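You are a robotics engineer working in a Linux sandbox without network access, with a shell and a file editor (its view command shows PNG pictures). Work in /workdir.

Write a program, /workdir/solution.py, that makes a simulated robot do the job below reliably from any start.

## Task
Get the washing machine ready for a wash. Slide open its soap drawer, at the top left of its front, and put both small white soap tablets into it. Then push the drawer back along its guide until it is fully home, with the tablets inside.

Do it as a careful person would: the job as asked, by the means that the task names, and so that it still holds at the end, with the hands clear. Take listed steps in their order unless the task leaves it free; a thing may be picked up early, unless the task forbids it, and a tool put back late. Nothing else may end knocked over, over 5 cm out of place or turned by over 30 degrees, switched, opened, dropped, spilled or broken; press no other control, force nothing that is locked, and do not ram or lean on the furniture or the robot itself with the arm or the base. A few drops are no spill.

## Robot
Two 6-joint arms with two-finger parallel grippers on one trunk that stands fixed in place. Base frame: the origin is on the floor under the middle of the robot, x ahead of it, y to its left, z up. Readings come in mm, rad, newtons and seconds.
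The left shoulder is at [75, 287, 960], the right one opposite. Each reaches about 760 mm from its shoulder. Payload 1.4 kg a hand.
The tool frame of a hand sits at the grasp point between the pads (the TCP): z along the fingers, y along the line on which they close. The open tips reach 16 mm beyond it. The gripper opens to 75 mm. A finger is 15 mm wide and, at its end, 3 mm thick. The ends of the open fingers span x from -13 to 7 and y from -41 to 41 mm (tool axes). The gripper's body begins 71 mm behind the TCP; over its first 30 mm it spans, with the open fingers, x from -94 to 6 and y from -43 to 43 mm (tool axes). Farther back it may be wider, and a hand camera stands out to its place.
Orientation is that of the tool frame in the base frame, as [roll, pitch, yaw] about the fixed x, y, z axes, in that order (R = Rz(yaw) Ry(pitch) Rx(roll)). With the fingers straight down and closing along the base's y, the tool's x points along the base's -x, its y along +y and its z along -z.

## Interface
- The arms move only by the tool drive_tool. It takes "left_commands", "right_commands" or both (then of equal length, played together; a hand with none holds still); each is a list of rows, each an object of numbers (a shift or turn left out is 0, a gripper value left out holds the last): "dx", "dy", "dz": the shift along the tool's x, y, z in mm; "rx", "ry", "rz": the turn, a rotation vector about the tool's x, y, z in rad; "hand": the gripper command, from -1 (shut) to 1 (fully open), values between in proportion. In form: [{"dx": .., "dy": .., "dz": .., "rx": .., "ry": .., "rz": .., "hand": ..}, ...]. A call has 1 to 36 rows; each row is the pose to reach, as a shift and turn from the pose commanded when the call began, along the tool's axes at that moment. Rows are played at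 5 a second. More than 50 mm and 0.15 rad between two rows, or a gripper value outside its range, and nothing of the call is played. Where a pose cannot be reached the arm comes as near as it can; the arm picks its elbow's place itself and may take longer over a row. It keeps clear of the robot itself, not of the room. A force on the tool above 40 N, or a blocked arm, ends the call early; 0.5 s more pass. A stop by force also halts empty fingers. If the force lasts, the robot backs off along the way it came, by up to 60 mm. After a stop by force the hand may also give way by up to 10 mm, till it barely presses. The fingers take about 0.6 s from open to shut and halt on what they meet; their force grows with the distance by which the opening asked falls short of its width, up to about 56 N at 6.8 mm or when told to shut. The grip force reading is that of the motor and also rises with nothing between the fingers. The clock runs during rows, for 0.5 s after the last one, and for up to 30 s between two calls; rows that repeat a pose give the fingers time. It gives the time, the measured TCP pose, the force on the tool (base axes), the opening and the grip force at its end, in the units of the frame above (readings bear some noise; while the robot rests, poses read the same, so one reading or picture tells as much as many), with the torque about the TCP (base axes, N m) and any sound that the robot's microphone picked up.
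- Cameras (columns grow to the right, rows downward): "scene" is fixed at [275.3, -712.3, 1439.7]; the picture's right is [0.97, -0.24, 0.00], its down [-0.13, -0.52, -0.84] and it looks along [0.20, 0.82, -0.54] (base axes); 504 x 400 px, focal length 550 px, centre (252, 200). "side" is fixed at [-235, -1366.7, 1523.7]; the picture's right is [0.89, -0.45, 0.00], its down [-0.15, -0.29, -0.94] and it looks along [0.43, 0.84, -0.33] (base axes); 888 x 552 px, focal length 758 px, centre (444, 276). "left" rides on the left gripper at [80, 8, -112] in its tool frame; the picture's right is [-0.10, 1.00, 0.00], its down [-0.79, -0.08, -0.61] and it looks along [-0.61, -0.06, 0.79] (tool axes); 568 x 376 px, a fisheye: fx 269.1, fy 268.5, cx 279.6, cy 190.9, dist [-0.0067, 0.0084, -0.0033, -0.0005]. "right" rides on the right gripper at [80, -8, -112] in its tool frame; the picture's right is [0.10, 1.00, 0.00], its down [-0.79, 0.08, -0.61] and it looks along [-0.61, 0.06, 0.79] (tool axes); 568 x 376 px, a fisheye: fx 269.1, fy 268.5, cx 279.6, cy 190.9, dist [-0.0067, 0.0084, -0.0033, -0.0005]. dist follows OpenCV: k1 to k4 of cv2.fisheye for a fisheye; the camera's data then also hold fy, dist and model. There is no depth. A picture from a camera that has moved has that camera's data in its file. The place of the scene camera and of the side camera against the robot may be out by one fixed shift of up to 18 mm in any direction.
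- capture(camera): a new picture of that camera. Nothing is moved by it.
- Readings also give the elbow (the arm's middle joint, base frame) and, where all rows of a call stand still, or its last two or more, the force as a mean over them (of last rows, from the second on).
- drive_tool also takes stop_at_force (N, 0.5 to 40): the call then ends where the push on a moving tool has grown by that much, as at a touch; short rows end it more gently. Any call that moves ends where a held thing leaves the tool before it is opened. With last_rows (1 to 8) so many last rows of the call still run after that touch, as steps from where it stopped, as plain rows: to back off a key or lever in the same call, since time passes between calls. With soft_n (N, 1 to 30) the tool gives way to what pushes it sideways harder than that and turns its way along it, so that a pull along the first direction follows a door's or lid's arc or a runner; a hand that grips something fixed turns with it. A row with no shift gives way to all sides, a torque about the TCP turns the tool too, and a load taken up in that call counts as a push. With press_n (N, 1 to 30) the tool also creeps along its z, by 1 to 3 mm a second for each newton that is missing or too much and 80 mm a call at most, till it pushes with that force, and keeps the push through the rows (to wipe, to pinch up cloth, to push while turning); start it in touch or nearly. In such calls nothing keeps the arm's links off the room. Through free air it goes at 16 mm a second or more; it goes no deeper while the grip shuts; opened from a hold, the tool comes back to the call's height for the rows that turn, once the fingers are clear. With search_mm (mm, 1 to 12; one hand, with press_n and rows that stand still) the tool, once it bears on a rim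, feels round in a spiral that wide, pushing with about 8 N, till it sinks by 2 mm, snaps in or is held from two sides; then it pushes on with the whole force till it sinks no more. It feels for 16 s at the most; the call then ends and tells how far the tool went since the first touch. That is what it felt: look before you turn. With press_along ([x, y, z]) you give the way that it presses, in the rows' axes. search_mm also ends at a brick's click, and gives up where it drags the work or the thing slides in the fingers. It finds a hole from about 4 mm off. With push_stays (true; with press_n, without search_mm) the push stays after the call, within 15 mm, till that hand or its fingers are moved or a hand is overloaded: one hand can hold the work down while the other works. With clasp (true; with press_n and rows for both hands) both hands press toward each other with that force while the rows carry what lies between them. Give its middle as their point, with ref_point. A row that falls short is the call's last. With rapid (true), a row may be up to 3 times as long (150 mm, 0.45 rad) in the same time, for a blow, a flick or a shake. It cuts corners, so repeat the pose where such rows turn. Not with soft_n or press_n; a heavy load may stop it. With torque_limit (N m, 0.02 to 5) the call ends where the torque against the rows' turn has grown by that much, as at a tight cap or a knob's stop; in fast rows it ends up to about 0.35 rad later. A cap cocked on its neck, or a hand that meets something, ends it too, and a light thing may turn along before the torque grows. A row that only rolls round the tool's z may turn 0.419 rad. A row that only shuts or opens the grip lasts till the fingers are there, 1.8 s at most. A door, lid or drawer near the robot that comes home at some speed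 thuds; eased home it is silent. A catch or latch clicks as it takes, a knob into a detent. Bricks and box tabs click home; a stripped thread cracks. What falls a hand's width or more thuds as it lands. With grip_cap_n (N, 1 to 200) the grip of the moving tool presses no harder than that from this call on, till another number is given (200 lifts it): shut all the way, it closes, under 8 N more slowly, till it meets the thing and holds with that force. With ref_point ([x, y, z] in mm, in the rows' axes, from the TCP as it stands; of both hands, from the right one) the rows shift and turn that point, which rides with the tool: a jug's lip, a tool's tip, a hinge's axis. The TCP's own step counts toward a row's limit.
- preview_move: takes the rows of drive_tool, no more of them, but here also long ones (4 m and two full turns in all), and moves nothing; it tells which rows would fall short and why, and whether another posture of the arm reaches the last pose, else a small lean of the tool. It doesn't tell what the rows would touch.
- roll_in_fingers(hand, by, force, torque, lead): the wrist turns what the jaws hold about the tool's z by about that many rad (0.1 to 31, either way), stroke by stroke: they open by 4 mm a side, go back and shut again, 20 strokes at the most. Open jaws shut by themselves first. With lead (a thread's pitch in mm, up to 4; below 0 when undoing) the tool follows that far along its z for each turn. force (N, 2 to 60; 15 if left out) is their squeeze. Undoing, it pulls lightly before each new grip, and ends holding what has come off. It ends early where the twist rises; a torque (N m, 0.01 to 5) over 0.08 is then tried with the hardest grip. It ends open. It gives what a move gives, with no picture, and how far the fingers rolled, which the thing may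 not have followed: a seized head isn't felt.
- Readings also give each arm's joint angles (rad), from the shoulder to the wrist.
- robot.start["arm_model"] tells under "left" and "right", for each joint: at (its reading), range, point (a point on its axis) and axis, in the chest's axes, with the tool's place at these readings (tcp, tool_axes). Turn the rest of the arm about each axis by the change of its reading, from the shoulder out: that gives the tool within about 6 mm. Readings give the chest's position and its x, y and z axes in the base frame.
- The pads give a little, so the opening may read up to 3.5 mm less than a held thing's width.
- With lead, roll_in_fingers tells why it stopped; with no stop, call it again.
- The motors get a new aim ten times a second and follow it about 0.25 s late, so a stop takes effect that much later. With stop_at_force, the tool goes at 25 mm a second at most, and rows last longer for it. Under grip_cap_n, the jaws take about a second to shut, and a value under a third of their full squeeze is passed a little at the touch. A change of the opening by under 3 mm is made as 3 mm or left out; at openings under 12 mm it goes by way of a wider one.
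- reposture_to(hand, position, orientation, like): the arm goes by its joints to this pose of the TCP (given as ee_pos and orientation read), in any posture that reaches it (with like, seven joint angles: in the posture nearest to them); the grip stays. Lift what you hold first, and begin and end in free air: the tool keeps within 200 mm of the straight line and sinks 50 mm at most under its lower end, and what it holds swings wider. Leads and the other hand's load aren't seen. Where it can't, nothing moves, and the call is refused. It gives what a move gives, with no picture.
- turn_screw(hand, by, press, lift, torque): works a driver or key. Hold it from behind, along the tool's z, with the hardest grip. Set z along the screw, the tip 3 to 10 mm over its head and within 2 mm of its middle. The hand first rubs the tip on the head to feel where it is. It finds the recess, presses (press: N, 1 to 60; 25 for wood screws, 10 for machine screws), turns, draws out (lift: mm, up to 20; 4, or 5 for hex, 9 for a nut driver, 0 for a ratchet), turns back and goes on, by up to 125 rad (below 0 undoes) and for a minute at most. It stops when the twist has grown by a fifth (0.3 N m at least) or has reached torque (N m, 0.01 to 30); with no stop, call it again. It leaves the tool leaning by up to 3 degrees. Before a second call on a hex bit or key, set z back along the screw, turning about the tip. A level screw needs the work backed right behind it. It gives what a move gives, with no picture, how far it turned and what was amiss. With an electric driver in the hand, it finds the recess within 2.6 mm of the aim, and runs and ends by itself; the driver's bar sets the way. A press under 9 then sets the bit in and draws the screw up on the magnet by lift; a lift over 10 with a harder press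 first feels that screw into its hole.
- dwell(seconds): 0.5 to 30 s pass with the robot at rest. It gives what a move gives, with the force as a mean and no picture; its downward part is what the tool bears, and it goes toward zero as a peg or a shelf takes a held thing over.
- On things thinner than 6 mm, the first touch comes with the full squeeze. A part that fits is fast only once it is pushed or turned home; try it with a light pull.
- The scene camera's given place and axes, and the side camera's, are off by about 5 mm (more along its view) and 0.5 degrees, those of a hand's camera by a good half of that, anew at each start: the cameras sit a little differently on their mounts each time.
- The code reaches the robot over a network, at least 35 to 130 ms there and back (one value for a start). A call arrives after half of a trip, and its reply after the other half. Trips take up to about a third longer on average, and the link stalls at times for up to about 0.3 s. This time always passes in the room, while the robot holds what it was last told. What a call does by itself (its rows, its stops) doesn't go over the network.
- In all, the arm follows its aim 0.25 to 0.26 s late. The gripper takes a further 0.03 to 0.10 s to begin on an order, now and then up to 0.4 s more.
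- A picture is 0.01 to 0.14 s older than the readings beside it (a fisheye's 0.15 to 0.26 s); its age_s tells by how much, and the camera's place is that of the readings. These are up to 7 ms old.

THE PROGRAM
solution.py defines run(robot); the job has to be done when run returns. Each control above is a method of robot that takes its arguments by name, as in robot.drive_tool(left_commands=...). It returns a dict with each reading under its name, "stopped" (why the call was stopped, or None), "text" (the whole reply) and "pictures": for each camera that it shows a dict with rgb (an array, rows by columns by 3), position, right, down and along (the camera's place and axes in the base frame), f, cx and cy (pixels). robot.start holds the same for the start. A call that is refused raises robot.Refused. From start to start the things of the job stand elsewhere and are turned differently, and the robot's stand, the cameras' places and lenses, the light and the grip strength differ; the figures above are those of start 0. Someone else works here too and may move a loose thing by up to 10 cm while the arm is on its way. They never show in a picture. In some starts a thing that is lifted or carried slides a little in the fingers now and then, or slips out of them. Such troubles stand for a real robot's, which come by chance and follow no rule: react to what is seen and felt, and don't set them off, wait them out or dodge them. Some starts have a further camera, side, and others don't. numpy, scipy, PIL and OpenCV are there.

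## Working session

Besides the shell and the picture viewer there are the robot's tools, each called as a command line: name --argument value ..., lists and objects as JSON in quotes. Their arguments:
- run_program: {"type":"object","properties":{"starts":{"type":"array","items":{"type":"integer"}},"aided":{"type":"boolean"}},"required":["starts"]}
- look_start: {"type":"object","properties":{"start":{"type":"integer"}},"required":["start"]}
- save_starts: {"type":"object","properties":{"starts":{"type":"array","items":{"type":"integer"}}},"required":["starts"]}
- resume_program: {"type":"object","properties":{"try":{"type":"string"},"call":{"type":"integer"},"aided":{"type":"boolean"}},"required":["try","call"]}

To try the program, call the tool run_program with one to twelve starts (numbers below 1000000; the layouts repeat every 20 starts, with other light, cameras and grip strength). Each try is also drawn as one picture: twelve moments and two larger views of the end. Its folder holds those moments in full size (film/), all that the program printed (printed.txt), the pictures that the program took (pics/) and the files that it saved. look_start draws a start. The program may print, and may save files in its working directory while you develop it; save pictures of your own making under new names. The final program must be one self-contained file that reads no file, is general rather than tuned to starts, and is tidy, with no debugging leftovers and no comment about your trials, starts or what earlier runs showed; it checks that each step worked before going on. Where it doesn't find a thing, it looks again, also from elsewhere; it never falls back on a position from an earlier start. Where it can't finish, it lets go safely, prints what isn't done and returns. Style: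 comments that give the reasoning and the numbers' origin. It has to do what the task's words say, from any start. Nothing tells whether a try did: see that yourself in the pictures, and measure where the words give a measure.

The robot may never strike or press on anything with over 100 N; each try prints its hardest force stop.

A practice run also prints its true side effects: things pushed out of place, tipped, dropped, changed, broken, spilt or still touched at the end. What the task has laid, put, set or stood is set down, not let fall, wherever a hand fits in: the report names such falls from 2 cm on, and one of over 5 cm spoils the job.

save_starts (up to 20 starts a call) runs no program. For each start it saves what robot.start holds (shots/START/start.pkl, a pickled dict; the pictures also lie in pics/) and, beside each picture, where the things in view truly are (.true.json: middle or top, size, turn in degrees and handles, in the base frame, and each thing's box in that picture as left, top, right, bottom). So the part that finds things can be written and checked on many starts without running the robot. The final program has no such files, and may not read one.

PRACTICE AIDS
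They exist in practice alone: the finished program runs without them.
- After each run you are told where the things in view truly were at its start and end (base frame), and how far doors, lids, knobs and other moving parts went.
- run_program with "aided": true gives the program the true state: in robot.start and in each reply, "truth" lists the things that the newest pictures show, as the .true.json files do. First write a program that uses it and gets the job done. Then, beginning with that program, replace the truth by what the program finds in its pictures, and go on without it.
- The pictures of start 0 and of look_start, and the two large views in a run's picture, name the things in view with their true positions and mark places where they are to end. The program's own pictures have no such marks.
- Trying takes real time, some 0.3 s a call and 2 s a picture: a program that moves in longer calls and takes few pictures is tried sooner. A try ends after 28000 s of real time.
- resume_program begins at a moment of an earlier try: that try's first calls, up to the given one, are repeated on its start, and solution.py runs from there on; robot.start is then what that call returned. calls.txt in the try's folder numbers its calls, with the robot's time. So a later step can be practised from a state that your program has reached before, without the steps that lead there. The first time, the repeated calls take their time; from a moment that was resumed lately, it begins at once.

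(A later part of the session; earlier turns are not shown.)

View /workdir/runs/029_start430/film.png

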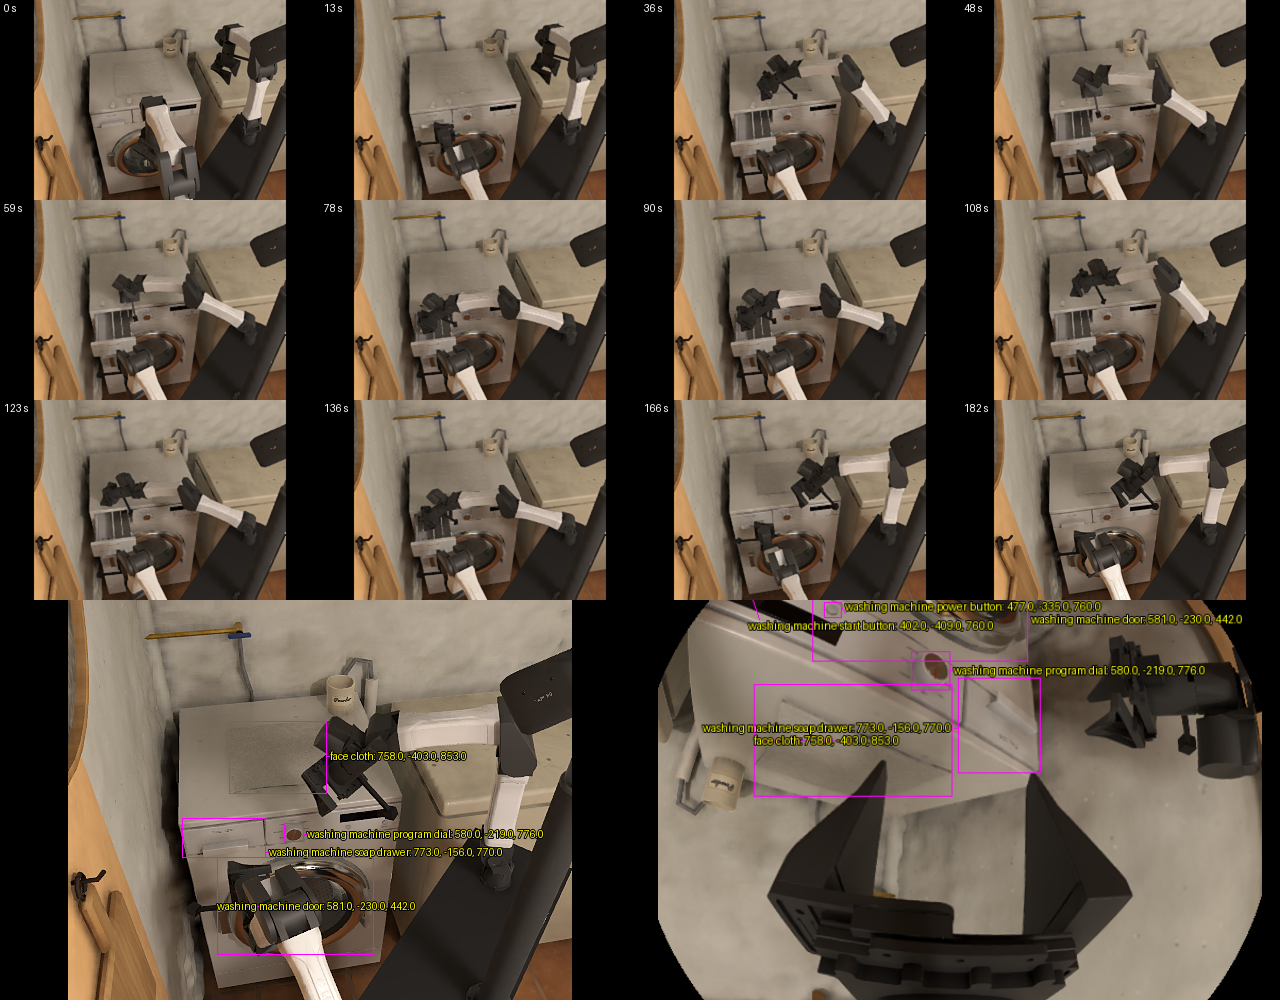

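```bash
cd /workdir/runs; for d in 029_start*; do echo "$d captures $(grep -c capture $d/calls.txt): $(grep capture $d/calls.txt | cut -d' ' -f1 | tr '\n' ' ')"; done; ls 029_start415/pics | tr '\n' ' '; cat > /workdir/solution.py <<'E'
def run(robot):
    print(robot.start.get("stopped")); print(robot.start["text"][:900])
E
```

```text
029_start412 captures 15: 2 4 6 8 17 19 21 32 49 51 53 55 66 83 100 
029_start413 captures 15: 2 4 6 8 17 19 21 32 47 49 51 53 65 80 97 
029_start414 captures 15: 2 4 6 9 18 20 22 33 51 53 55 57 69 86 104 
029_start415 captures 18: 2 4 6 8 17 19 21 23 25 27 40 57 59 61 63 76 94 109 
029_start416 captures 15: 2 4 6 8 17 19 21 31 46 48 50 52 62 77 93 
029_start417 captures 15: 2 4 6 8 17 19 21 32 45 47 49 51 62 75 91 
029_start418 captures 15: 2 4 6 8 18 20 22 32 47 49 51 53 66 82 100 
029_start419 captures 15: 2 4 6 9 18 20 22 32 49 51 53 55 67 85 101 
029_start420 captures 15: 2 4 6 10 19 21 23 34 49 51 53 55 68 83 101 
029_start421 captures 15: 2 4 6 8 17 19 21 31 47 49 51 53 64 79 95 
029_start422 captures 15: 2 4 6 8 17 19 21 33 46 48 50 52 65 78 94 
029_start430 captures 18: 2 4 6 8 16 18 20 22 24 26 37 51 53 55 57 69 82 100 
000_left.json 000_left.png 000_right.json 000_right.png 000_scene.json 000_scene.png 000_side.json 000_side.png 002_left.json 002_left.png 005_left.json 005_left.png 007_left.json 007_left.png 010_left.json 010_left.png 022_right.json 022_right.png 025_right.json 025_right.png 027_right.json 027_right.png 030_right.json 030_right.png 033_right.json 033_right.png 035_right.json 035_right.png 052_right.json 052_right.png 074_right.json 074_right.png 076_right.json 076_right.png 079_right.json 079_right.png 081_right.json 081_right.png 097_right.json 097_right.png 118_right.json 118_right.png 135_left.json 135_left.png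 
```

resume_program --try "029_start430" --call 95

```text
start 430: the program ran to its end; ended at 174 s after 0 calls; force stops 1, the hardest at 40 N; side effects: washer drawer is still touched; picture: runs/030_start430/film.png
truly, at the start (base frame, mm): washing machine soap drawer middle [773.0, -156.0, 770.0], slid to 0.0 (shut 0.0, open 200.0); dishwasher tablet middle [723.0, -122.0, 857.0], turned 115.0 degrees; dishwasher tablet middle [677.0, -195.0, 857.0], turned 134.0 degrees; washing machine start button middle [402.0, -409.0, 760.0], slid to -0.0 (shut 0.0, open 2.0); bread board middle [381.0, 424.0, 1165.0], turned -45.0 degrees; washing machine power button middle [477.0, -335.0, 760.0], slid to -0.0 (shut 0.0, open 2.0)
truly, at the end (base frame, mm): washing machine soap drawer middle [773.0, -156.0, 770.0], slid to 0.0 (shut 0.0, open 200.0); dishwasher tablet middle [841.0, -159.0, 748.0], turned 128.0 degrees; dishwasher tablet middle [810.0, -125.0, 748.0], turned -137.0 degrees; washing machine program dial middle [580.0, -219.0, 776.0], turned to -0.0 degrees (shut 0.0, open 315.0); washing machine power button middle [477.0, -335.0, 760.0], slid to -0.0 (shut 0.0, open 2.0); face cloth middle [758.0, -403.0, 853.0], its own corners [[536.0, -401.0, 853.0], [749.0, -616.0, 853.0], [969.0, -407.0, 853.0], [757.0, -192.0, 853.0]], 100% lying open; washing machine start button middle [402.0, -409.0, 760.0], slid to -0.0 (shut 0.0, open 2.0); washing machine door middle [581.0, -230.0, 442.0], turned to 0.0 degrees (shut 0.0, open 130.0)
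truly, parts that move: washing machine soap drawer slides from 0 (shut) to 200 (open) mm: 0 at the start, 0 to 197.7 on the way, 0 at the end; washing machine start button slides from 0 (shut) to 2 (open) mm: -0 at the start, -0 to -0 on the way, -0 at the end; washing machine power button slides from 0 (shut) to 2 (open) mm: -0 at the start, -0 to -0 on the way, -0 at the end; washing machine program dial turns from 0 (shut) to 315 (open) degrees: -0 at the start, -0 to -0 on the way, -0 at the end; washing machine door turns from 0 (shut) to 130 (open) degrees: 0 at the start, 0 to 0 on the way, 0 at the end
stopped in row 2 (left hand): the force on the tool passed its limit at 40 N (the readings are from after the stop); the commanded pose is now the measured one
t: 173.6
left_ee_pos: [691.8, -93.0, 758.4]
left_orientation: [1.719, 0.051, 0.81]
left_ft_force: [1.8, -1.9, -1.6]
left_moment: [-0.22, -0.12, 0.15]
left_finger_gap: 26.5
left_grip_force: 51.1
left_joint angles: [0.571, 1.73, 0.0, 0.588, -0.595, 1.377, -1.548]
left_elbow: [296.2, 148.0, 918.0]
right_ee_pos: [419.3, -168.2, 1006.5]
right_orientation: [3.14, 0.623, 3.079]
right_ft_force: [0.6, 0.1, -0.2]
right_moment: [0.02, -0.03, 0.02]
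right_finger_gap: 74.5
right_grip_force: 0.2
right_joint angles: [0.426, 0.059, 0.0, 1.728, 0.787, 1.847, 0.407]
right_elbow: [92.1, -285.1, 1224.1]
left joints allow a turn about the tool's z of: [0.349, -1.745]
chest position: [0.2, -0.1, 959.9]
chest axes: [[1.0, -0.0001, -0.0001], [0.0001, 1.0, 0.0001], [0.0001, -0.0001, 1.0]]
stops so far: 1, the hardest at 40 N
stopped in row 2 (left hand): the force on the tool passed its limit at 40 N (the reading
```

```bash
cp /workdir/dev/final_r29.py /workdir/solution.py; md5sum /workdir/solution.py /workdir/runs/029_start430/solution.py
```

```text
df79ce7f2002b4635277af8048911664  /workdir/solution.py
df79ce7f2002b4635277af8048911664  /workdir/runs/029_start430/solution.py
```

```bash
cd /workdir/runs; python3 - <<'E'
import cv2,glob,numpy as np
rows=[]
for s in (415,430):
    fs=[f for f in sorted(glob.glob(f'029_start{s}/pics/*_right.png')) if '000_' not in f]
    ims=[]
    for f in (fs[0],fs[1],fs[2],fs[3]):
        im=cv2.imread(f)[10:290,110:470].astype(float); lo,hi=np.percentile(im,(25,99.7)); im=np.uint8(np.clip((im-lo)/(hi-lo),0,1)**1.5*255)
        cv2.putText(im,f'{s} {f[-13:-10]}',(4,16),0,.5,(0,0,255),2); ims.append(im)
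    rows.append(np.hstack(ims))
cv2.imwrite('/workdir/pics/v.png',np.vstack(rows))
E
```

```text
(no output)
```

View /workdir/pics/v.png

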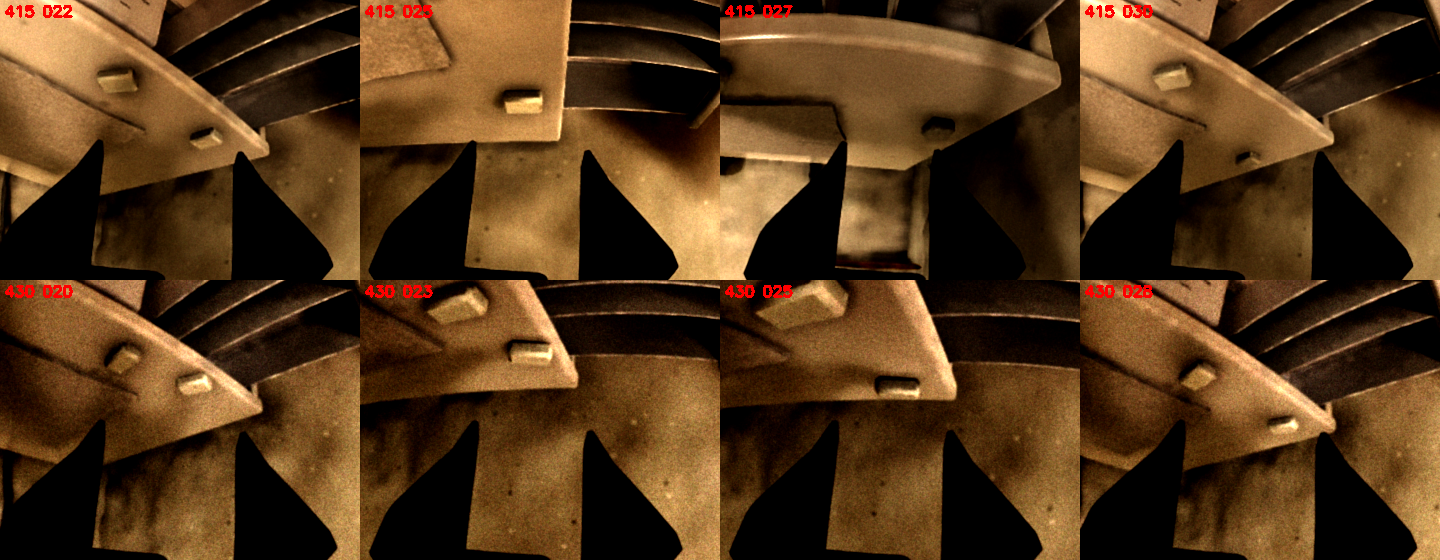

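run_program --starts '[423,424,425,426,427,428,429,431,442,444,450,451]'

```text
start 423: the program ran to its end; ended at 171 s after 94 calls; force stops 0; side effects: none; picture: runs/031_start423/film.png
truly, at the start (base frame, mm): washing machine soap drawer middle [737.0, -121.0, 770.0], slid to 0.0 (shut 0.0, open 200.0); dishwasher tablet middle [721.0, -99.0, 857.0], turned -45.0 degrees; dishwasher tablet middle [682.0, -125.0, 857.0], turned 75.0 degrees; washing machine power button middle [441.0, -299.0, 760.0], slid to -0.0 (shut 0.0, open 2.0); washing machine start button middle [367.0, -374.0, 760.0], slid to -0.0 (shut 0.0, open 2.0); washing machine program dial middle [545.0, -184.0, 776.0], turned to -0.0 degrees (shut 0.0, open 315.0); bread board middle [346.0, 460.0, 1165.0], turned -45.0 degrees
truly, at the end (base frame, mm): washing machine soap drawer middle [737.0, -121.0, 770.0], slid to 0.0 (shut 0.0, open 200.0); dishwasher tablet middle [799.0, -126.0, 748.0], turned -58.0 degrees; dishwasher tablet middle [772.0, -89.0, 748.0], turned 133.0 degrees; washing machine program dial middle [545.0, -184.0, 776.0], turned to -0.0 degrees (shut 0.0, open 315.0); washing machine power button middle [441.0, -299.0, 760.0], slid to -0.0 (shut 0.0, open 2.0); washing machine start button middle [367.0, -374.0, 760.0], slid to -0.0 (shut 0.0, open 2.0); face cloth middle [723.0, -368.0, 853.0], its own corners [[501.0, -365.0, 853.0], [713.0, -581.0, 853.0], [934.0, -372.0, 853.0], [721.0, -156.0, 853.0]], 100% lying open
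truly, parts that move: washing machine soap drawer slides from 0 (shut) to 200 (open) mm: 0 at the start, 0 to 196.8 on the way, 0 at the end; washing machine power button slides from 0 (shut) to 2 (open) mm: -0 at the start, -0 to -0 on the way, -0 at the end; washing machine start button slides from 0 (shut) to 2 (open) mm: -0 at the start, -0 to -0 on the way, -0 at the end; washing machine program dial turns from 0 (shut) to 315 (open) degrees: -0 at the start, -0 to -0 on the way, -0 at the end; washing machine door turns from 0 (shut) to 130 (open) degrees: 0 at the start, 0 to 0 on the way, 0 at the end
Done: both tablets are in the drawer, and it is home.

start 424: the program ran to its end; ended at 168 s after 99 calls; force stops 0; side effects: none; picture: runs/031_start424/film.png
truly, at the start (base frame, mm): washing machine soap drawer middle [737.0, -121.0, 770.0], slid to 0.0 (shut 0.0, open 200.0); dishwasher tablet middle [735.0, -92.0, 857.0], turned -65.0 degrees; dishwasher tablet middle [685.0, -134.0, 857.0], turned 75.0 degrees; washing machine power button middle [441.0, -299.0, 760.0], slid to -0.0 (shut 0.0, open 2.0); washing machine program dial middle [545.0, -184.0, 776.0], turned to -0.0 degrees (shut 0.0, open 315.0); washing machine start button middle [367.0, -374.0, 760.0], slid to -0.0 (shut 0.0, open 2.0); bread board middle [346.0, 460.0, 1165.0], turned -45.0 degrees
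truly, at the end (base frame, mm): washing machine soap drawer middle [737.0, -121.0, 770.0], slid to 0.0 (shut 0.0, open 200.0); dishwasher tablet middle [767.0, -85.0, 748.0], turned -42.0 degrees; dishwasher tablet middle [801.0, -118.0, 748.0], turned 126.0 degrees; washing machine program dial middle [545.0, -184.0, 776.0], turned to -0.0 degrees (shut 0.0, open 315.0); washing machine power button middle [441.0, -299.0, 760.0], slid to -0.0 (shut 0.0, open 2.0); washing machine start button middle [367.0, -374.0, 760.0], slid to -0.0 (shut 0.0, open 2.0); face cloth middle [723.0, -368.0, 853.0], its own corners [[501.0, -365.0, 853.0], [713.0, -581.0, 853.0], [934.0, -372.0, 853.0], [721.0, -156.0, 853.0]], 100% lying open
truly, parts that move: washing machine soap drawer slides from 0 (shut) to 200 (open) mm: 0 at the start, 0 to 199.1 on the way, 0 at the end; washing machine power button slides from 0 (shut) to 2 (open) mm: -0 at the start, -0 to -0 on the way, -0 at the end; washing machine program dial turns from 0 (shut) to 315 (open) degrees: -0 at the start, -0 to -0 on the way, -0 at the end; washing machine start button slides from 0 (shut) to 2 (open) mm: -0 at the start, -0 to -0 on the way, -0 at the end; washing machine door turns from 0 (shut) to 130 (open) degrees: 0 at the start, 0 to 0 on the way, 0 at the end
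Done: both tablets are in the drawer, and it is home.

start 425: the program ran to its end; ended at 181 s after 102 calls; force stops 0; side effects: none; picture: runs/031_start425/film.png
truly, at the start (base frame, mm): washing machine soap drawer middle [667.0, -192.0, 770.0], slid to 0.0 (shut 0.0, open 200.0); dishwasher tablet middle [612.0, -167.0, 857.0], turned 73.0 degrees; dishwasher tablet middle [556.0, -249.0, 857.0], turned -110.0 degrees; bread board middle [275.0, 389.0, 1165.0], turned -45.0 degrees; washing machine program dial middle [474.0, -255.0, 776.0], turned to -0.0 degrees (shut 0.0, open 315.0); washing machine power button middle [370.0, -370.0, 760.0], slid to -0.0 (shut 0.0, open 2.0); washing machine start button middle [296.0, -444.0, 760.0], slid to -0.0 (shut 0.0, open 2.0)
truly, at the end (base frame, mm): washing machine soap drawer middle [667.0, -192.0, 770.0], slid to 0.0 (shut 0.0, open 200.0); dishwasher tablet middle [697.0, -157.0, 748.0], turned 44.0 degrees; dishwasher tablet middle [732.0, -197.0, 748.0], turned -137.0 degrees; washing machine program dial middle [474.0, -255.0, 776.0], turned to -0.0 degrees (shut 0.0, open 315.0); washing machine power button middle [370.0, -370.0, 760.0], slid to -0.0 (shut 0.0, open 2.0); washing machine start button middle [296.0, -444.0, 760.0], slid to -0.0 (shut 0.0, open 2.0); face cloth middle [652.0, -438.0, 853.0], its own corners [[430.0, -436.0, 853.0], [643.0, -652.0, 853.0], [863.0, -442.0, 853.0], [651.0, -227.0, 853.0]], 100% lying open
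truly, parts that move: washing machine soap drawer slides from 0 (shut) to 200 (open) mm: 0 at the start, 0 to 197.8 on the way, 0 at the end; washing machine program dial turns from 0 (shut) to 315 (open) degrees: -0 at the start, -0 to -0 on the way, -0 at the end; washing machine power button slides from 0 (shut) to 2 (open) mm: -0 at the start, -0 to -0 on the way, -0 at the end; washing machine start button slides from 0 (shut) to 2 (open) mm: -0 at the start, -0 to -0 on the way, -0 at the end; washing machine door turns from 0 (shut) to 130 (open) degrees: 0 at the start, 0 to 0 on the way, 0 at the end
Done: both tablets are in the drawer, and it is home.

start 426: the program ran to its end; ended at 167 s after 95 calls; force stops 0; side effects: none; picture: runs/031_start426/film.png
truly, at the start (base frame, mm): washing machine soap drawer middle [737.0, -121.0, 770.0], slid to 0.0 (shut 0.0, open 200.0); dishwasher tablet middle [732.0, -119.0, 857.0], turned 175.0 degrees; dishwasher tablet middle [674.0, -157.0, 857.0], turned 92.0 degrees; washing machine start button middle [367.0, -374.0, 760.0], slid to -0.0 (shut 0.0, open 2.0); washing machine power button middle [441.0, -299.0, 760.0], slid to -0.0 (shut 0.0, open 2.0); bread board middle [346.0, 460.0, 1165.0], turned -45.0 degrees
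truly, at the end (base frame, mm): washing machine soap drawer middle [737.0, -121.0, 770.0], slid to 0.0 (shut 0.0, open 200.0); dishwasher tablet middle [766.0, -93.0, 748.0], turned -141.0 degrees; dishwasher tablet middle [795.0, -129.0, 748.0], turned 129.0 degrees; washing machine program dial middle [545.0, -184.0, 776.0], turned to -0.0 degrees (shut 0.0, open 315.0); washing machine power button middle [441.0, -299.0, 760.0], slid to -0.0 (shut 0.0, open 2.0); washing machine start button middle [367.0, -374.0, 760.0], slid to -0.0 (shut 0.0, open 2.0); face cloth middle [723.0, -368.0, 853.0], its own corners [[501.0, -365.0, 853.0], [713.0, -581.0, 853.0], [934.0, -372.0, 853.0], [721.0, -156.0, 853.0]], 100% lying open
truly, parts that move: washing machine soap drawer slides from 0 (shut) to 200 (open) mm: 0 at the start, 0 to 196.4 on the way, 0 at the end; washing machine start button slides from 0 (shut) to 2 (open) mm: -0 at the start, -0 to -0 on the way, -0 at the end; washing machine power button slides from 0 (shut) to 2 (open) mm: -0 at the start, -0 to -0 on the way, -0 at the end; washing machine program dial turns from 0 (shut) to 315 (open) degrees: -0 at the start, -0 to -0 on the way, -0 at the end; washing machine door turns from 0 (shut) to 130 (open) degrees: 0 at the start, 0 to 0 on the way, 0 at the end
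Done: both tablets are in the drawer, and it is home.

start 427: the program ran to its end; ended at 176 s after 95 calls; force stops 0; side effects: none; picture: runs/031_start427/film.png
truly, at the start (base frame, mm): washing machine soap drawer middle [737.0, -192.0, 770.0], slid to 0.0 (shut 0.0, open 200.0); dishwasher tablet middle [740.0, -172.0, 857.0], turned -124.0 degrees; dishwasher tablet middle [661.0, -251.0, 857.0], turned -140.0 degrees; bread board middle [346.0, 389.0, 1165.0], turned -45.0 degrees; washing machine power button middle [441.0, -370.0, 760.0], slid to -0.0 (shut 0.0, open 2.0); washing machine program dial middle [545.0, -255.0, 776.0], turned to -0.0 degrees (shut 0.0, open 315.0); washing machine start button middle [367.0, -444.0, 760.0], slid to -0.0 (shut 0.0, open 2.0)
truly, at the end (base frame, mm): washing machine soap drawer middle [737.0, -192.0, 770.0], slid to 0.0 (shut 0.0, open 200.0); dishwasher tablet middle [792.0, -190.0, 748.0], turned -50.0 degrees; dishwasher tablet middle [762.0, -154.0, 748.0], turned -135.0 degrees; washing machine program dial middle [545.0, -255.0, 776.0], turned to -0.0 degrees (shut 0.0, open 315.0); washing machine power button middle [441.0, -370.0, 760.0], slid to -0.0 (shut 0.0, open 2.0); washing machine start button middle [367.0, -444.0, 760.0], slid to -0.0 (shut 0.0, open 2.0); face cloth middle [723.0, -438.0, 853.0], its own corners [[501.0, -436.0, 853.0], [713.0, -652.0, 853.0], [934.0, -442.0, 853.0], [721.0, -227.0, 853.0]], 100% lying open
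truly, parts that move: washing machine soap drawer slides from 0 (shut) to 200 (open) mm: 0 at the start, 0 to 198.8 on the way, 0 at the end; washing machine power button slides from 0 (shut) to 2 (open) mm: -0 at the start, -0 to -0 on the way, -0 at the end; washing machine program dial turns from 0 (shut) to 315 (open) degrees: -0 at the start, -0 to -0 on the way, -0 at the end; washing machine start button slides from 0 (shut) to 2 (open) mm: -0 at the start, -0 to -0 on the way, -0 at the end; washing machine door turns from 0 (shut) to 130 (open) degrees: 0 at the start, 0 to 0 on the way, 0 at the end
Done: both tablets are in the drawer, and it is home.

start 428: the program ran to its end; ended at 195 s after 111 calls; force stops 0; side effects: none; picture: runs/031_start428/film.png
truly, at the start (base frame, mm): washing machine soap drawer middle [737.0, -121.0, 770.0], slid to 0.0 (shut 0.0, open 200.0); dishwasher tablet middle [718.0, -106.0, 857.0], turned -22.0 degrees; dishwasher tablet middle [609.0, -213.0, 857.0], turned -85.0 degrees; washing machine power button middle [441.0, -299.0, 760.0], slid to -0.0 (shut 0.0, open 2.0); washing machine program dial middle [545.0, -184.0, 776.0], turned to -0.0 degrees (shut 0.0, open 315.0); washing machine start button middle [367.0, -374.0, 760.0], slid to -0.0 (shut 0.0, open 2.0); bread board middle [346.0, 460.0, 1165.0], turned -45.0 degrees
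truly, at the end (base frame, mm): washing machine soap drawer middle [737.0, -121.0, 770.0], slid to 0.0 (shut 0.0, open 200.0); dishwasher tablet middle [765.0, -93.0, 748.0], turned 38.0 degrees; dishwasher tablet middle [809.0, -134.0, 748.0], turned -47.0 degrees; washing machine program dial middle [545.0, -184.0, 776.0], turned to -0.0 degrees (shut 0.0, open 315.0); washing machine power button middle [441.0, -299.0, 760.0], slid to -0.0 (shut 0.0, open 2.0); washing machine start button middle [367.0, -374.0, 760.0], slid to -0.0 (shut 0.0, open 2.0); face cloth middle [723.0, -368.0, 853.0], its own corners [[501.0, -365.0, 853.0], [713.0, -581.0, 853.0], [934.0, -372.0, 853.0], [721.0, -156.0, 853.0]], 100% lying open
truly, parts that move: washing machine soap drawer slides from 0 (shut) to 200 (open) mm: 0 at the start, 0 to 196 on the way, 0 at the end; washing machine power button slides from 0 (shut) to 2 (open) mm: -0 at the start, -0 to -0 on the way, -0 at the end; washing machine program dial turns from 0 (shut) to 315 (open) degrees: -0 at the start, -0 to -0 on the way, -0 at the end; washing machine start button slides from 0 (shut) to 2 (open) mm: -0 at the start, -0 to -0 on the way, -0 at the end; washing machine door turns from 0 (shut) to 130 (open) degrees: 0 at the start, 0 to 0 on the way, 0 at the end
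Done: both tablets are in the drawer, and it is home.

start 429: the program ran to its end; ended at 180 s after 101 calls; force stops 0; side effects: none; picture: runs/031_start429/film.png
truly, at the start (base frame, mm): washing machine soap drawer middle [702.0, -156.0, 770.0], slid to 0.0 (shut 0.0, open 200.0); dishwasher tablet middle [675.0, -133.0, 857.0], turned -102.0 degrees; dishwasher tablet middle [564.0, -229.0, 857.0], turned 24.0 degrees; washing machine power button middle [406.0, -335.0, 760.0], slid to -0.0 (shut 0.0, open 2.0); washing machine program dial middle [510.0, -219.0, 776.0], turned to -0.0 degrees (shut 0.0, open 315.0); washing machine start button middle [332.0, -409.0, 760.0], slid to -0.0 (shut 0.0, open 2.0); bread board middle [311.0, 424.0, 1165.0], turned -45.0 degrees
truly, at the end (base frame, mm): washing machine soap drawer middle [702.0, -156.0, 770.0], slid to 0.0 (shut 0.0, open 200.0); dishwasher tablet middle [735.0, -131.0, 748.0], turned -47.0 degrees; dishwasher tablet middle [768.0, -164.0, 748.0], turned 45.0 degrees; washing machine program dial middle [510.0, -219.0, 776.0], turned to -0.0 degrees (shut 0.0, open 315.0); washing machine power button middle [406.0, -335.0, 760.0], slid to -0.0 (shut 0.0, open 2.0); washing machine start button middle [332.0, -409.0, 760.0], slid to -0.0 (shut 0.0, open 2.0); face cloth middle [687.0, -403.0, 853.0], its own corners [[466.0, -401.0, 853.0], [678.0, -616.0, 853.0], [898.0, -407.0, 853.0], [686.0, -192.0, 853.0]], 100% lying open
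truly, parts that move: washing machine soap drawer slides from 0 (shut) to 200 (open) mm: 0 at the start, 0 to 198.2 on the way, 0 at the end; washing machine power button slides from 0 (shut) to 2 (open) mm: -0 at the start, -0 to -0 on the way, -0 at the end; washing machine program dial turns from 0 (shut) to 315 (open) degrees: -0 at the start, -0 to -0 on the way, -0 at the end; washing machine start button slides from 0 (shut) to 2 (open) mm: -0 at the start, -0 to -0 on the way, -0 at the end; washing machine door turns from 0 (shut) to 130 (open) degrees: 0 at the start, 0 to 0 on the way, 0 at the end
Done: both tablets are in the drawer, and it is home.

start 431: the program ran to its end; ended at 170 s after 95 calls; force stops 0; side effects: none; picture: runs/031_start431/film.png
truly, at the start (base frame, mm): washing machine soap drawer middle [737.0, -121.0, 770.0], slid to 0.0 (shut 0.0, open 200.0); dishwasher tablet middle [742.0, -102.0, 857.0], turned -125.0 degrees; dishwasher tablet middle [682.0, -146.0, 857.0], turned 107.0 degrees; washing machine start button middle [367.0, -374.0, 760.0], slid to -0.0 (shut 0.0, open 2.0); washing machine power button middle [441.0, -299.0, 760.0], slid to -0.0 (shut 0.0, open 2.0); bread board middle [346.0, 460.0, 1165.0], turned -45.0 degrees
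truly, at the end (base frame, mm): washing machine soap drawer middle [737.0, -121.0, 770.0], slid to 0.0 (shut 0.0, open 200.0); dishwasher tablet middle [759.0, -70.0, 748.0], turned -37.0 degrees; dishwasher tablet middle [790.0, -102.0, 748.0], turned 135.0 degrees; washing machine program dial middle [545.0, -184.0, 776.0], turned to -0.0 degrees (shut 0.0, open 315.0); washing machine power button middle [441.0, -299.0, 760.0], slid to -0.0 (shut 0.0, open 2.0); washing machine start button middle [367.0, -374.0, 760.0], slid to -0.0 (shut 0.0, open 2.0); face cloth middle [723.0, -368.0, 853.0], its own corners [[501.0, -365.0, 853.0], [713.0, -581.0, 853.0], [934.0, -372.0, 853.0], [721.0, -156.0, 853.0]], 100% lying open
truly, parts that move: washing machine soap drawer slides from 0 (shut) to 200 (open) mm: 0 at the start, 0 to 193 on the way, 0 at the end; washing machine start button slides from 0 (shut) to 2 (open) mm: -0 at the start, -0 to -0 on the way, -0 at the end; washing machine power button slides from 0 (shut) to 2 (open) mm: -0 at the start, -0 to -0 on the way, -0 at the end; washing machine program dial turns from 0 (shut) to 315 (open) degrees: -0 at the start, -0 to -0 on the way, -0 at the end; washing machine door turns from 0 (shut) to 130 (open) degrees: 0 at the start, 0 to 0 on the way, 0 at the end
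Done: both tablets are in the drawer, and it is home.

start 442: the program ran to its end; ended at 165 s after 97 calls; force stops 1, the hardest at 40 N; side effects: none; picture: runs/031_start442/film.png
truly, at the start (base frame, mm): washing machine soap drawer middle [773.0, -156.0, 770.0], slid to 0.0 (shut 0.0, open 200.0); dishwasher tablet middle [735.0, -135.0, 857.0], turned 10.0 degrees; dishwasher tablet middle [663.0, -207.0, 857.0], turned 119.0 degrees; washing machine power button middle [477.0, -335.0, 760.0], slid to -0.0 (shut 0.0, open 2.0); washing machine start button middle [402.0, -409.0, 760.0], slid to -0.0 (shut 0.0, open 2.0); washing machine program dial middle [580.0, -219.0, 776.0], turned to -0.0 degrees (shut 0.0, open 315.0); bread board middle [381.0, 424.0, 1165.0], turned -45.0 degrees
truly, at the end (base frame, mm): washing machine soap drawer middle [773.0, -156.0, 770.0], slid to 0.0 (shut 0.0, open 200.0); dishwasher tablet middle [809.0, -121.0, 748.0], turned 39.0 degrees; dishwasher tablet middle [834.0, -156.0, 748.0], turned 131.0 degrees; washing machine program dial middle [580.0, -219.0, 776.0], turned to -0.0 degrees (shut 0.0, open 315.0); washing machine power button middle [477.0, -335.0, 760.0], slid to -0.0 (shut 0.0, open 2.0); washing machine start button middle [402.0, -409.0, 760.0], slid to -0.0 (shut 0.0, open 2.0); face cloth middle [758.0, -403.0, 853.0], its own corners [[536.0, -401.0, 853.0], [749.0, -616.0, 853.0], [969.0, -407.0, 853.0], [757.0, -192.0, 853.0]], 100% lying open; washing machine door middle [581.0, -230.0, 442.0], turned to 0.0 degrees (shut 0.0, open 130.0)
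truly, parts that move: washing machine soap drawer slides from 0 (shut) to 200 (open) mm: 0 at the start, 0 to 197.2 on the way, 0 at the end; washing machine power button slides from 0 (shut) to 2 (open) mm: -0 at the start, -0 to -0 on the way, -0 at the end; washing machine start button slides from 0 (shut) to 2 (open) mm: -0 at the start, -0 to -0 on the way, -0 at the end; washing machine program dial turns from 0 (shut) to 315 (open) degrees: -0 at the start, -0 to -0 on the way, -0 at the end; washing machine door turns from 0 (shut) to 130 (open) degrees: 0 at the start, 0 to 0 on the way, 0 at the end
Done: both tablets are in the drawer, and it is home.

start 444: the program ran to its end; ended at 255 s after 148 calls; force stops 0; side effects: none; picture: runs/031_start444/film.png
truly, at the start (base frame, mm): washing machine soap drawer middle [737.0, -121.0, 770.0], slid to 0.0 (shut 0.0, open 200.0); dishwasher tablet middle [735.0, -92.0, 857.0], turned -65.0 degrees; dishwasher tablet middle [685.0, -134.0, 857.0], turned 75.0 degrees; washing machine power button middle [441.0, -299.0, 760.0], slid to -0.0 (shut 0.0, open 2.0); washing machine start button middle [367.0, -374.0, 760.0], slid to -0.0 (shut 0.0, open 2.0); washing machine program dial middle [545.0, -184.0, 776.0], turned to -0.0 degrees (shut 0.0, open 315.0); bread board middle [346.0, 460.0, 1165.0], turned -45.0 degrees
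truly, at the end (base frame, mm): washing machine soap drawer middle [737.0, -121.0, 770.0], slid to 0.0 (shut 0.0, open 200.0); dishwasher tablet middle [805.0, -126.0, 748.0], turned -57.0 degrees; dishwasher tablet middle [775.0, -89.0, 748.0], turned 132.0 degrees; washing machine program dial middle [545.0, -184.0, 776.0], turned to -0.0 degrees (shut 0.0, open 315.0); washing machine power button middle [441.0, -299.0, 760.0], slid to -0.0 (shut 0.0, open 2.0); washing machine start button middle [367.0, -374.0, 760.0], slid to -0.0 (shut 0.0, open 2.0); face cloth middle [723.0, -368.0, 853.0], its own corners [[501.0, -365.0, 853.0], [713.0, -581.0, 853.0], [934.0, -372.0, 853.0], [721.0, -156.0, 853.0]], 100% lying open
truly, parts that move: washing machine soap drawer slides from 0 (shut) to 200 (open) mm: 0 at the start, 0 to 197.9 on the way, 0 at the end; washing machine power button slides from 0 (shut) to 2 (open) mm: -0 at the start, -0 to -0 on the way, -0 at the end; washing machine start button slides from 0 (shut) to 2 (open) mm: -0 at the start, -0 to -0 on the way, -0 at the end; washing machine program dial turns from 0 (shut) to 315 (open) degrees: -0 at the start, -0 to -0 on the way, -0 at the end; washing machine door turns from 0 (shut) to 130 (open) degrees: 0 at the start, 0 to 0 on the way, 0 at the end; washer's stopcock turns from 0 (shut) to 90 (open) degrees: 90 at the start, 90 to 90 on the way, 90 at the end
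Done: both tablets are in the drawer, and it is home.

start 450: the program ran to its end; ended at 175 s after 96 calls; force stops 0; side effects: none; picture: runs/031_start450/film.png
truly, at the start (base frame, mm): washing machine soap drawer middle [773.0, -156.0, 770.0], slid to 0.0 (shut 0.0, open 200.0); dishwasher tablet middle [723.0, -122.0, 857.0], turned 115.0 degrees; dishwasher tablet middle [677.0, -195.0, 857.0], turned 134.0 degrees; washing machine start button middle [402.0, -409.0, 760.0], slid to -0.0 (shut 0.0, open 2.0); bread board middle [381.0, 424.0, 1165.0], turned -45.0 degrees; washing machine power button middle [477.0, -335.0, 760.0], slid to -0.0 (shut 0.0, open 2.0)
truly, at the end (base frame, mm): washing machine soap drawer middle [773.0, -156.0, 770.0], slid to 0.0 (shut 0.0, open 200.0); dishwasher tablet middle [803.0, -126.0, 748.0], turned 135.0 degrees; dishwasher tablet middle [834.0, -159.0, 748.0], turned -147.0 degrees; washing machine program dial middle [580.0, -219.0, 776.0], turned to -0.0 degrees (shut 0.0, open 315.0); washing machine power button middle [477.0, -335.0, 760.0], slid to -0.0 (shut 0.0, open 2.0); washing machine start button middle [402.0, -409.0, 760.0], slid to -0.0 (shut 0.0, open 2.0); face cloth middle [758.0, -403.0, 853.0], its own corners [[536.0, -401.0, 853.0], [749.0, -616.0, 853.0], [969.0, -407.0, 853.0], [757.0, -192.0, 853.0]], 100% lying open; washing machine door middle [581.0, -230.0, 442.0], turned to 0.0 degrees (shut 0.0, open 130.0)
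truly, parts that move: washing machine soap drawer slides from 0 (shut) to 200 (open) mm: 0 at the start, 0 to 198.9 on the way, 0 at the end; washing machine start button slides from 0 (shut) to 2 (open) mm: -0 at the start, -0 to -0 on the way, -0 at the end; washing machine power button slides from 0 (shut) to 2 (open) mm: -0 at the start, -0 to -0 on the way, -0 at the end; washing machine program dial turns from 0 (shut) to 315 (open) degrees: -0 at the start, -0 to -0 on the way, -0 at the end; washing machine door turns from 0 (shut) to 130 (open) degrees: 0 at the start, 0 to 0 on the way, 0 at the end
Done: both tablets are in the drawer, and it is home.

start 451: the program ran to its end; ended at 166 s after 95 calls; force stops 0; side effects: none; picture: runs/031_start451/film.png
truly, at the start (base frame, mm): washing machine soap drawer middle [737.0, -121.0, 770.0], slid to 0.0 (shut 0.0, open 200.0); dishwasher tablet middle [742.0, -102.0, 857.0], turned -125.0 degrees; dishwasher tablet middle [682.0, -146.0, 857.0], turned 107.0 degrees; washing machine power button middle [441.0, -299.0, 760.0], slid to -0.0 (shut 0.0, open 2.0); washing machine start button middle [367.0, -374.0, 760.0], slid to -0.0 (shut 0.0, open 2.0); washing machine program dial middle [545.0, -184.0, 776.0], turned to -0.0 degrees (shut 0.0, open 315.0); bread board middle [346.0, 460.0, 1165.0], turned -45.0 degrees
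truly, at the end (base frame, mm): washing machine soap drawer middle [737.0, -121.0, 770.0], slid to 0.0 (shut 0.0, open 200.0); dishwasher tablet middle [821.0, -134.0, 748.0], turned -56.0 degrees; dishwasher tablet middle [785.0, -96.0, 748.0], turned 132.0 degrees; washing machine program dial middle [545.0, -184.0, 776.0], turned to -0.0 degrees (shut 0.0, open 315.0); washing machine power button middle [441.0, -299.0, 760.0], slid to -0.0 (shut 0.0, open 2.0); washing machine start button middle [367.0, -374.0, 760.0], slid to -0.0 (shut 0.0, open 2.0); face cloth middle [723.0, -368.0, 853.0], its own corners [[501.0, -365.0, 853.0], [713.0, -581.0, 853.0], [934.0, -372.0, 853.0], [721.0, -156.0, 853.0]], 100% lying open
truly, parts that move: washing machine soap drawer slides from 0 (shut) to 200 (open) mm: 0 at the start, 0 to 194.7 on the way, 0 at the end; washing machine power button slides from 0 (shut) to 2 (open) mm: -0 at the start, -0 to -0 on the way, -0 at the end; washing machine start button slides from 0 (shut) to 2 (open) mm: -0 at the start, -0 to -0 on the way, -0 at the end; washing machine program dial turns from 0 (shut) to 315 (open) degrees: -0 at the start, -0 to -0 on the way, -0 at the end; washing machine door turns from 0 (shut) to 130 (open) degrees: 0 at the start, 0 to 0 on the way, 0 at the end
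Done: both tablets are in the drawer, and it is home.
```

```bash
cd /workdir/runs; md5sum /workdir/solution.py 031_start444/solution.py; for d in 031_start*; do echo "$d captures $(grep -c capture $d/calls.txt): $(grep capture $d/calls.txt | cut -d' ' -f1 | tr '\n' ' ')"; done; tail -12 031_start442/calls.txt; python3 - <<'E'
import cv2,glob,numpy as np
ims=[]
for s in (428,444):
    fs=[f for f in sorted(glob.glob(f'031_start{s}/pics/*_right.png')) if '000_' not in f]
    for f in fs:
        im=cv2.imread(f)[0:300,90:490].astype(float); lo,hi=np.percentile(im,(20,99.7)); im=np.uint8(np.clip((im-lo)/(hi-lo),0,1)**1.3*255)
        im=cv2.resize(im,(256,192),interpolation=cv2.INTER_AREA)
        cv2.putText(im,f'{s} {f[-13:-10]}',(4,16),0,.5,(0,0,255),2); ims.append(im)
    while len(ims)%6: ims.append(ims[0]*0)
cv2.imwrite('/workdir/pics/v.png',np.vstack([np.hstack(ims[i:i+6]) for i in range(0,len(ims),6)]))
E
```

```text
df79ce7f2002b4635277af8048911664  /workdir/solution.py
df79ce7f2002b4635277af8048911664  031_start444/solution.py
031_start423 captures 15: 2 4 6 8 17 19 21 32 46 48 50 52 65 78 93 
031_start424 captures 15: 2 4 6 8 20 22 24 35 50 52 54 56 68 81 98 
031_start425 captures 15: 2 4 6 9 18 20 22 32 49 51 53 55 66 84 101 
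031_start426 captures 15: 2 4 6 9 18 20 22 33 47 49 51 53 65 76 94 
031_start427 captures 15: 2 4 6 8 16 18 20 32 47 49 51 53 65 78 94 
031_start428 captures 18: 2 4 6 10 18 20 22 32 45 47 49 51 63 65 67 79 92 110 
031_start429 captures 15: 2 4 6 8 17 19 21 32 47 49 51 53 66 84 100 
031_start431 captures 16: 2 4 6 9 18 20 22 33 46 48 50 52 64 77 79 94 
031_start442 captures 15: 2 4 6 8 16 18 20 32 48 50 52 54 65 78 96 
031_start444 captures 26: 2 4 6 9 18 20 22 34 47 49 51 53 55 57 59 61 80 82 84 86 104 106 108 119 132 147 
031_start450 captures 15: 2 4 6 8 16 18 20 31 46 48 50 52 63 78 95 
031_start451 captures 15: 2 4 6 8 18 20 22 33 46 48 50 52 63 76 94 
86 151.6 s drive_tool
87 153.0 s drive_tool
88 153.9 s drive_tool
89 154.9 s drive_tool
90 155.8 s drive_tool
91 156.9 s drive_tool
92 157.9 s drive_tool
93 160.0 s drive_tool
94 162.0 s drive_tool
95 163.1 s drive_tool
96 163.2 s capture
97 165.4 s drive_tool
```

View /workdir/pics/v.png

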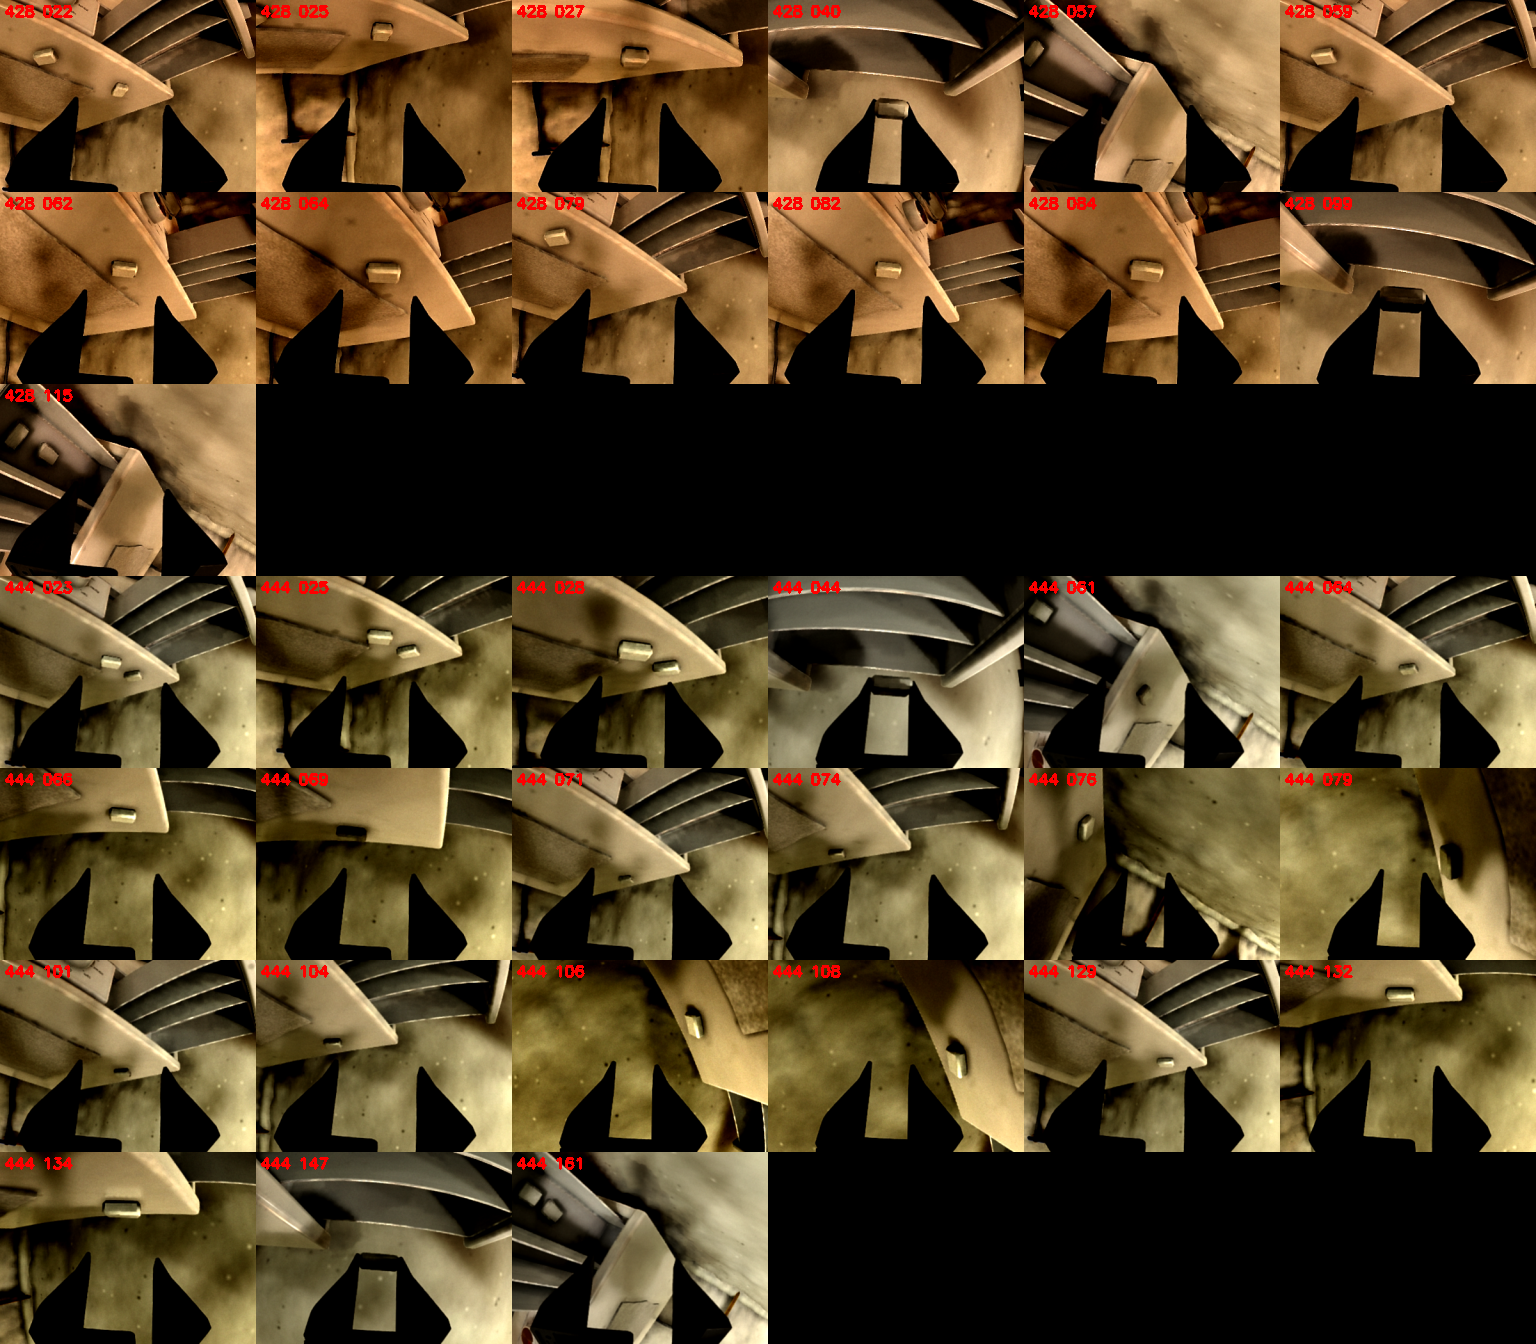

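```bash
cd /workdir/runs; sed -n 52,63p 031_start428/calls.txt; cat > /workdir/solution.py <<'E'
def run(robot):
    s = robot.start
    print(s.get("stopped"), s["right_ee_pos"], s["right_finger_gap"], s["right_grip_force"])
    print([l for l in s["text"].splitlines() if "heard" in l or "stops so far" in l])
E
```

```text
52 94.2 s drive_tool
53 95.6 s drive_tool
54 97.0 s drive_tool
55 98.0 s drive_tool
56 99.1 s drive_tool
57 100.1 s drive_tool
58 101.1 s drive_tool
59 102.1 s drive_tool
60 105.6 s drive_tool
61 108.8 s drive_tool
62 110.8 s drive_tool
63 110.9 s capture
```

resume_program --try "031_start428" --call 61

```text
start 428: the program ran to its end; ended at 109 s after 0 calls; force stops 0; side effects: washer drawer is still touched; picture: runs/032_start428/film.png
truly, at the start (base frame, mm): washing machine soap drawer middle [737.0, -121.0, 770.0], slid to 0.0 (shut 0.0, open 200.0); dishwasher tablet middle [718.0, -106.0, 857.0], turned -22.0 degrees; dishwasher tablet middle [609.0, -213.0, 857.0], turned -85.0 degrees; washing machine power button middle [441.0, -299.0, 760.0], slid to -0.0 (shut 0.0, open 2.0); washing machine program dial middle [545.0, -184.0, 776.0], turned to -0.0 degrees (shut 0.0, open 315.0); washing machine start button middle [367.0, -374.0, 760.0], slid to -0.0 (shut 0.0, open 2.0); bread board middle [346.0, 460.0, 1165.0], turned -45.0 degrees
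truly, at the end (base frame, mm): washing machine soap drawer middle [599.0, 17.0, 770.0], slid to 195.9 (shut 0.0, open 200.0); dishwasher tablet middle [626.0, 46.0, 748.0], turned 38.0 degrees; washing machine soap drawer inside top [646.0, 32.0, 741.0], turned -135.0 degrees; dishwasher tablet middle [595.0, -213.0, 857.0], turned -86.0 degrees; washing machine program dial middle [545.0, -184.0, 776.0], turned to -0.0 degrees (shut 0.0, open 315.0); face cloth middle [723.0, -368.0, 853.0], its own corners [[501.0, -365.0, 853.0], [713.0, -581.0, 853.0], [934.0, -372.0, 853.0], [721.0, -156.0, 853.0]], 100% lying open; washing machine power button middle [441.0, -299.0, 760.0], slid to -0.0 (shut 0.0, open 2.0); washing machine start button middle [367.0, -374.0, 760.0], slid to -0.0 (shut 0.0, open 2.0); washing machine door middle [545.0, -195.0, 442.0], turned to 0.0 degrees (shut 0.0, open 130.0)
truly, parts that move: washing machine soap drawer slides from 0 (shut) to 200 (open) mm: 0 at the start, 0 to 195.9 on the way, 195.9 at the end; washing machine power button slides from 0 (shut) to 2 (open) mm: -0 at the start, -0 to -0 on the way, -0 at the end; washing machine program dial turns from 0 (shut) to 315 (open) degrees: -0 at the start, -0 to -0 on the way, -0 at the end; washing machine start button slides from 0 (shut) to 2 (open) mm: -0 at the start, -0 to -0 on the way, -0 at the end; washing machine door turns from 0 (shut) to 130 (open) degrees: 0 at the start, 0 to 0 on the way, 0 at the end
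stopped in row 9 (right hand): the held thing left the tool; the commanded pose is now the measured one [594.1, -211.2, 894.6] 20.7 0.1
[]
```

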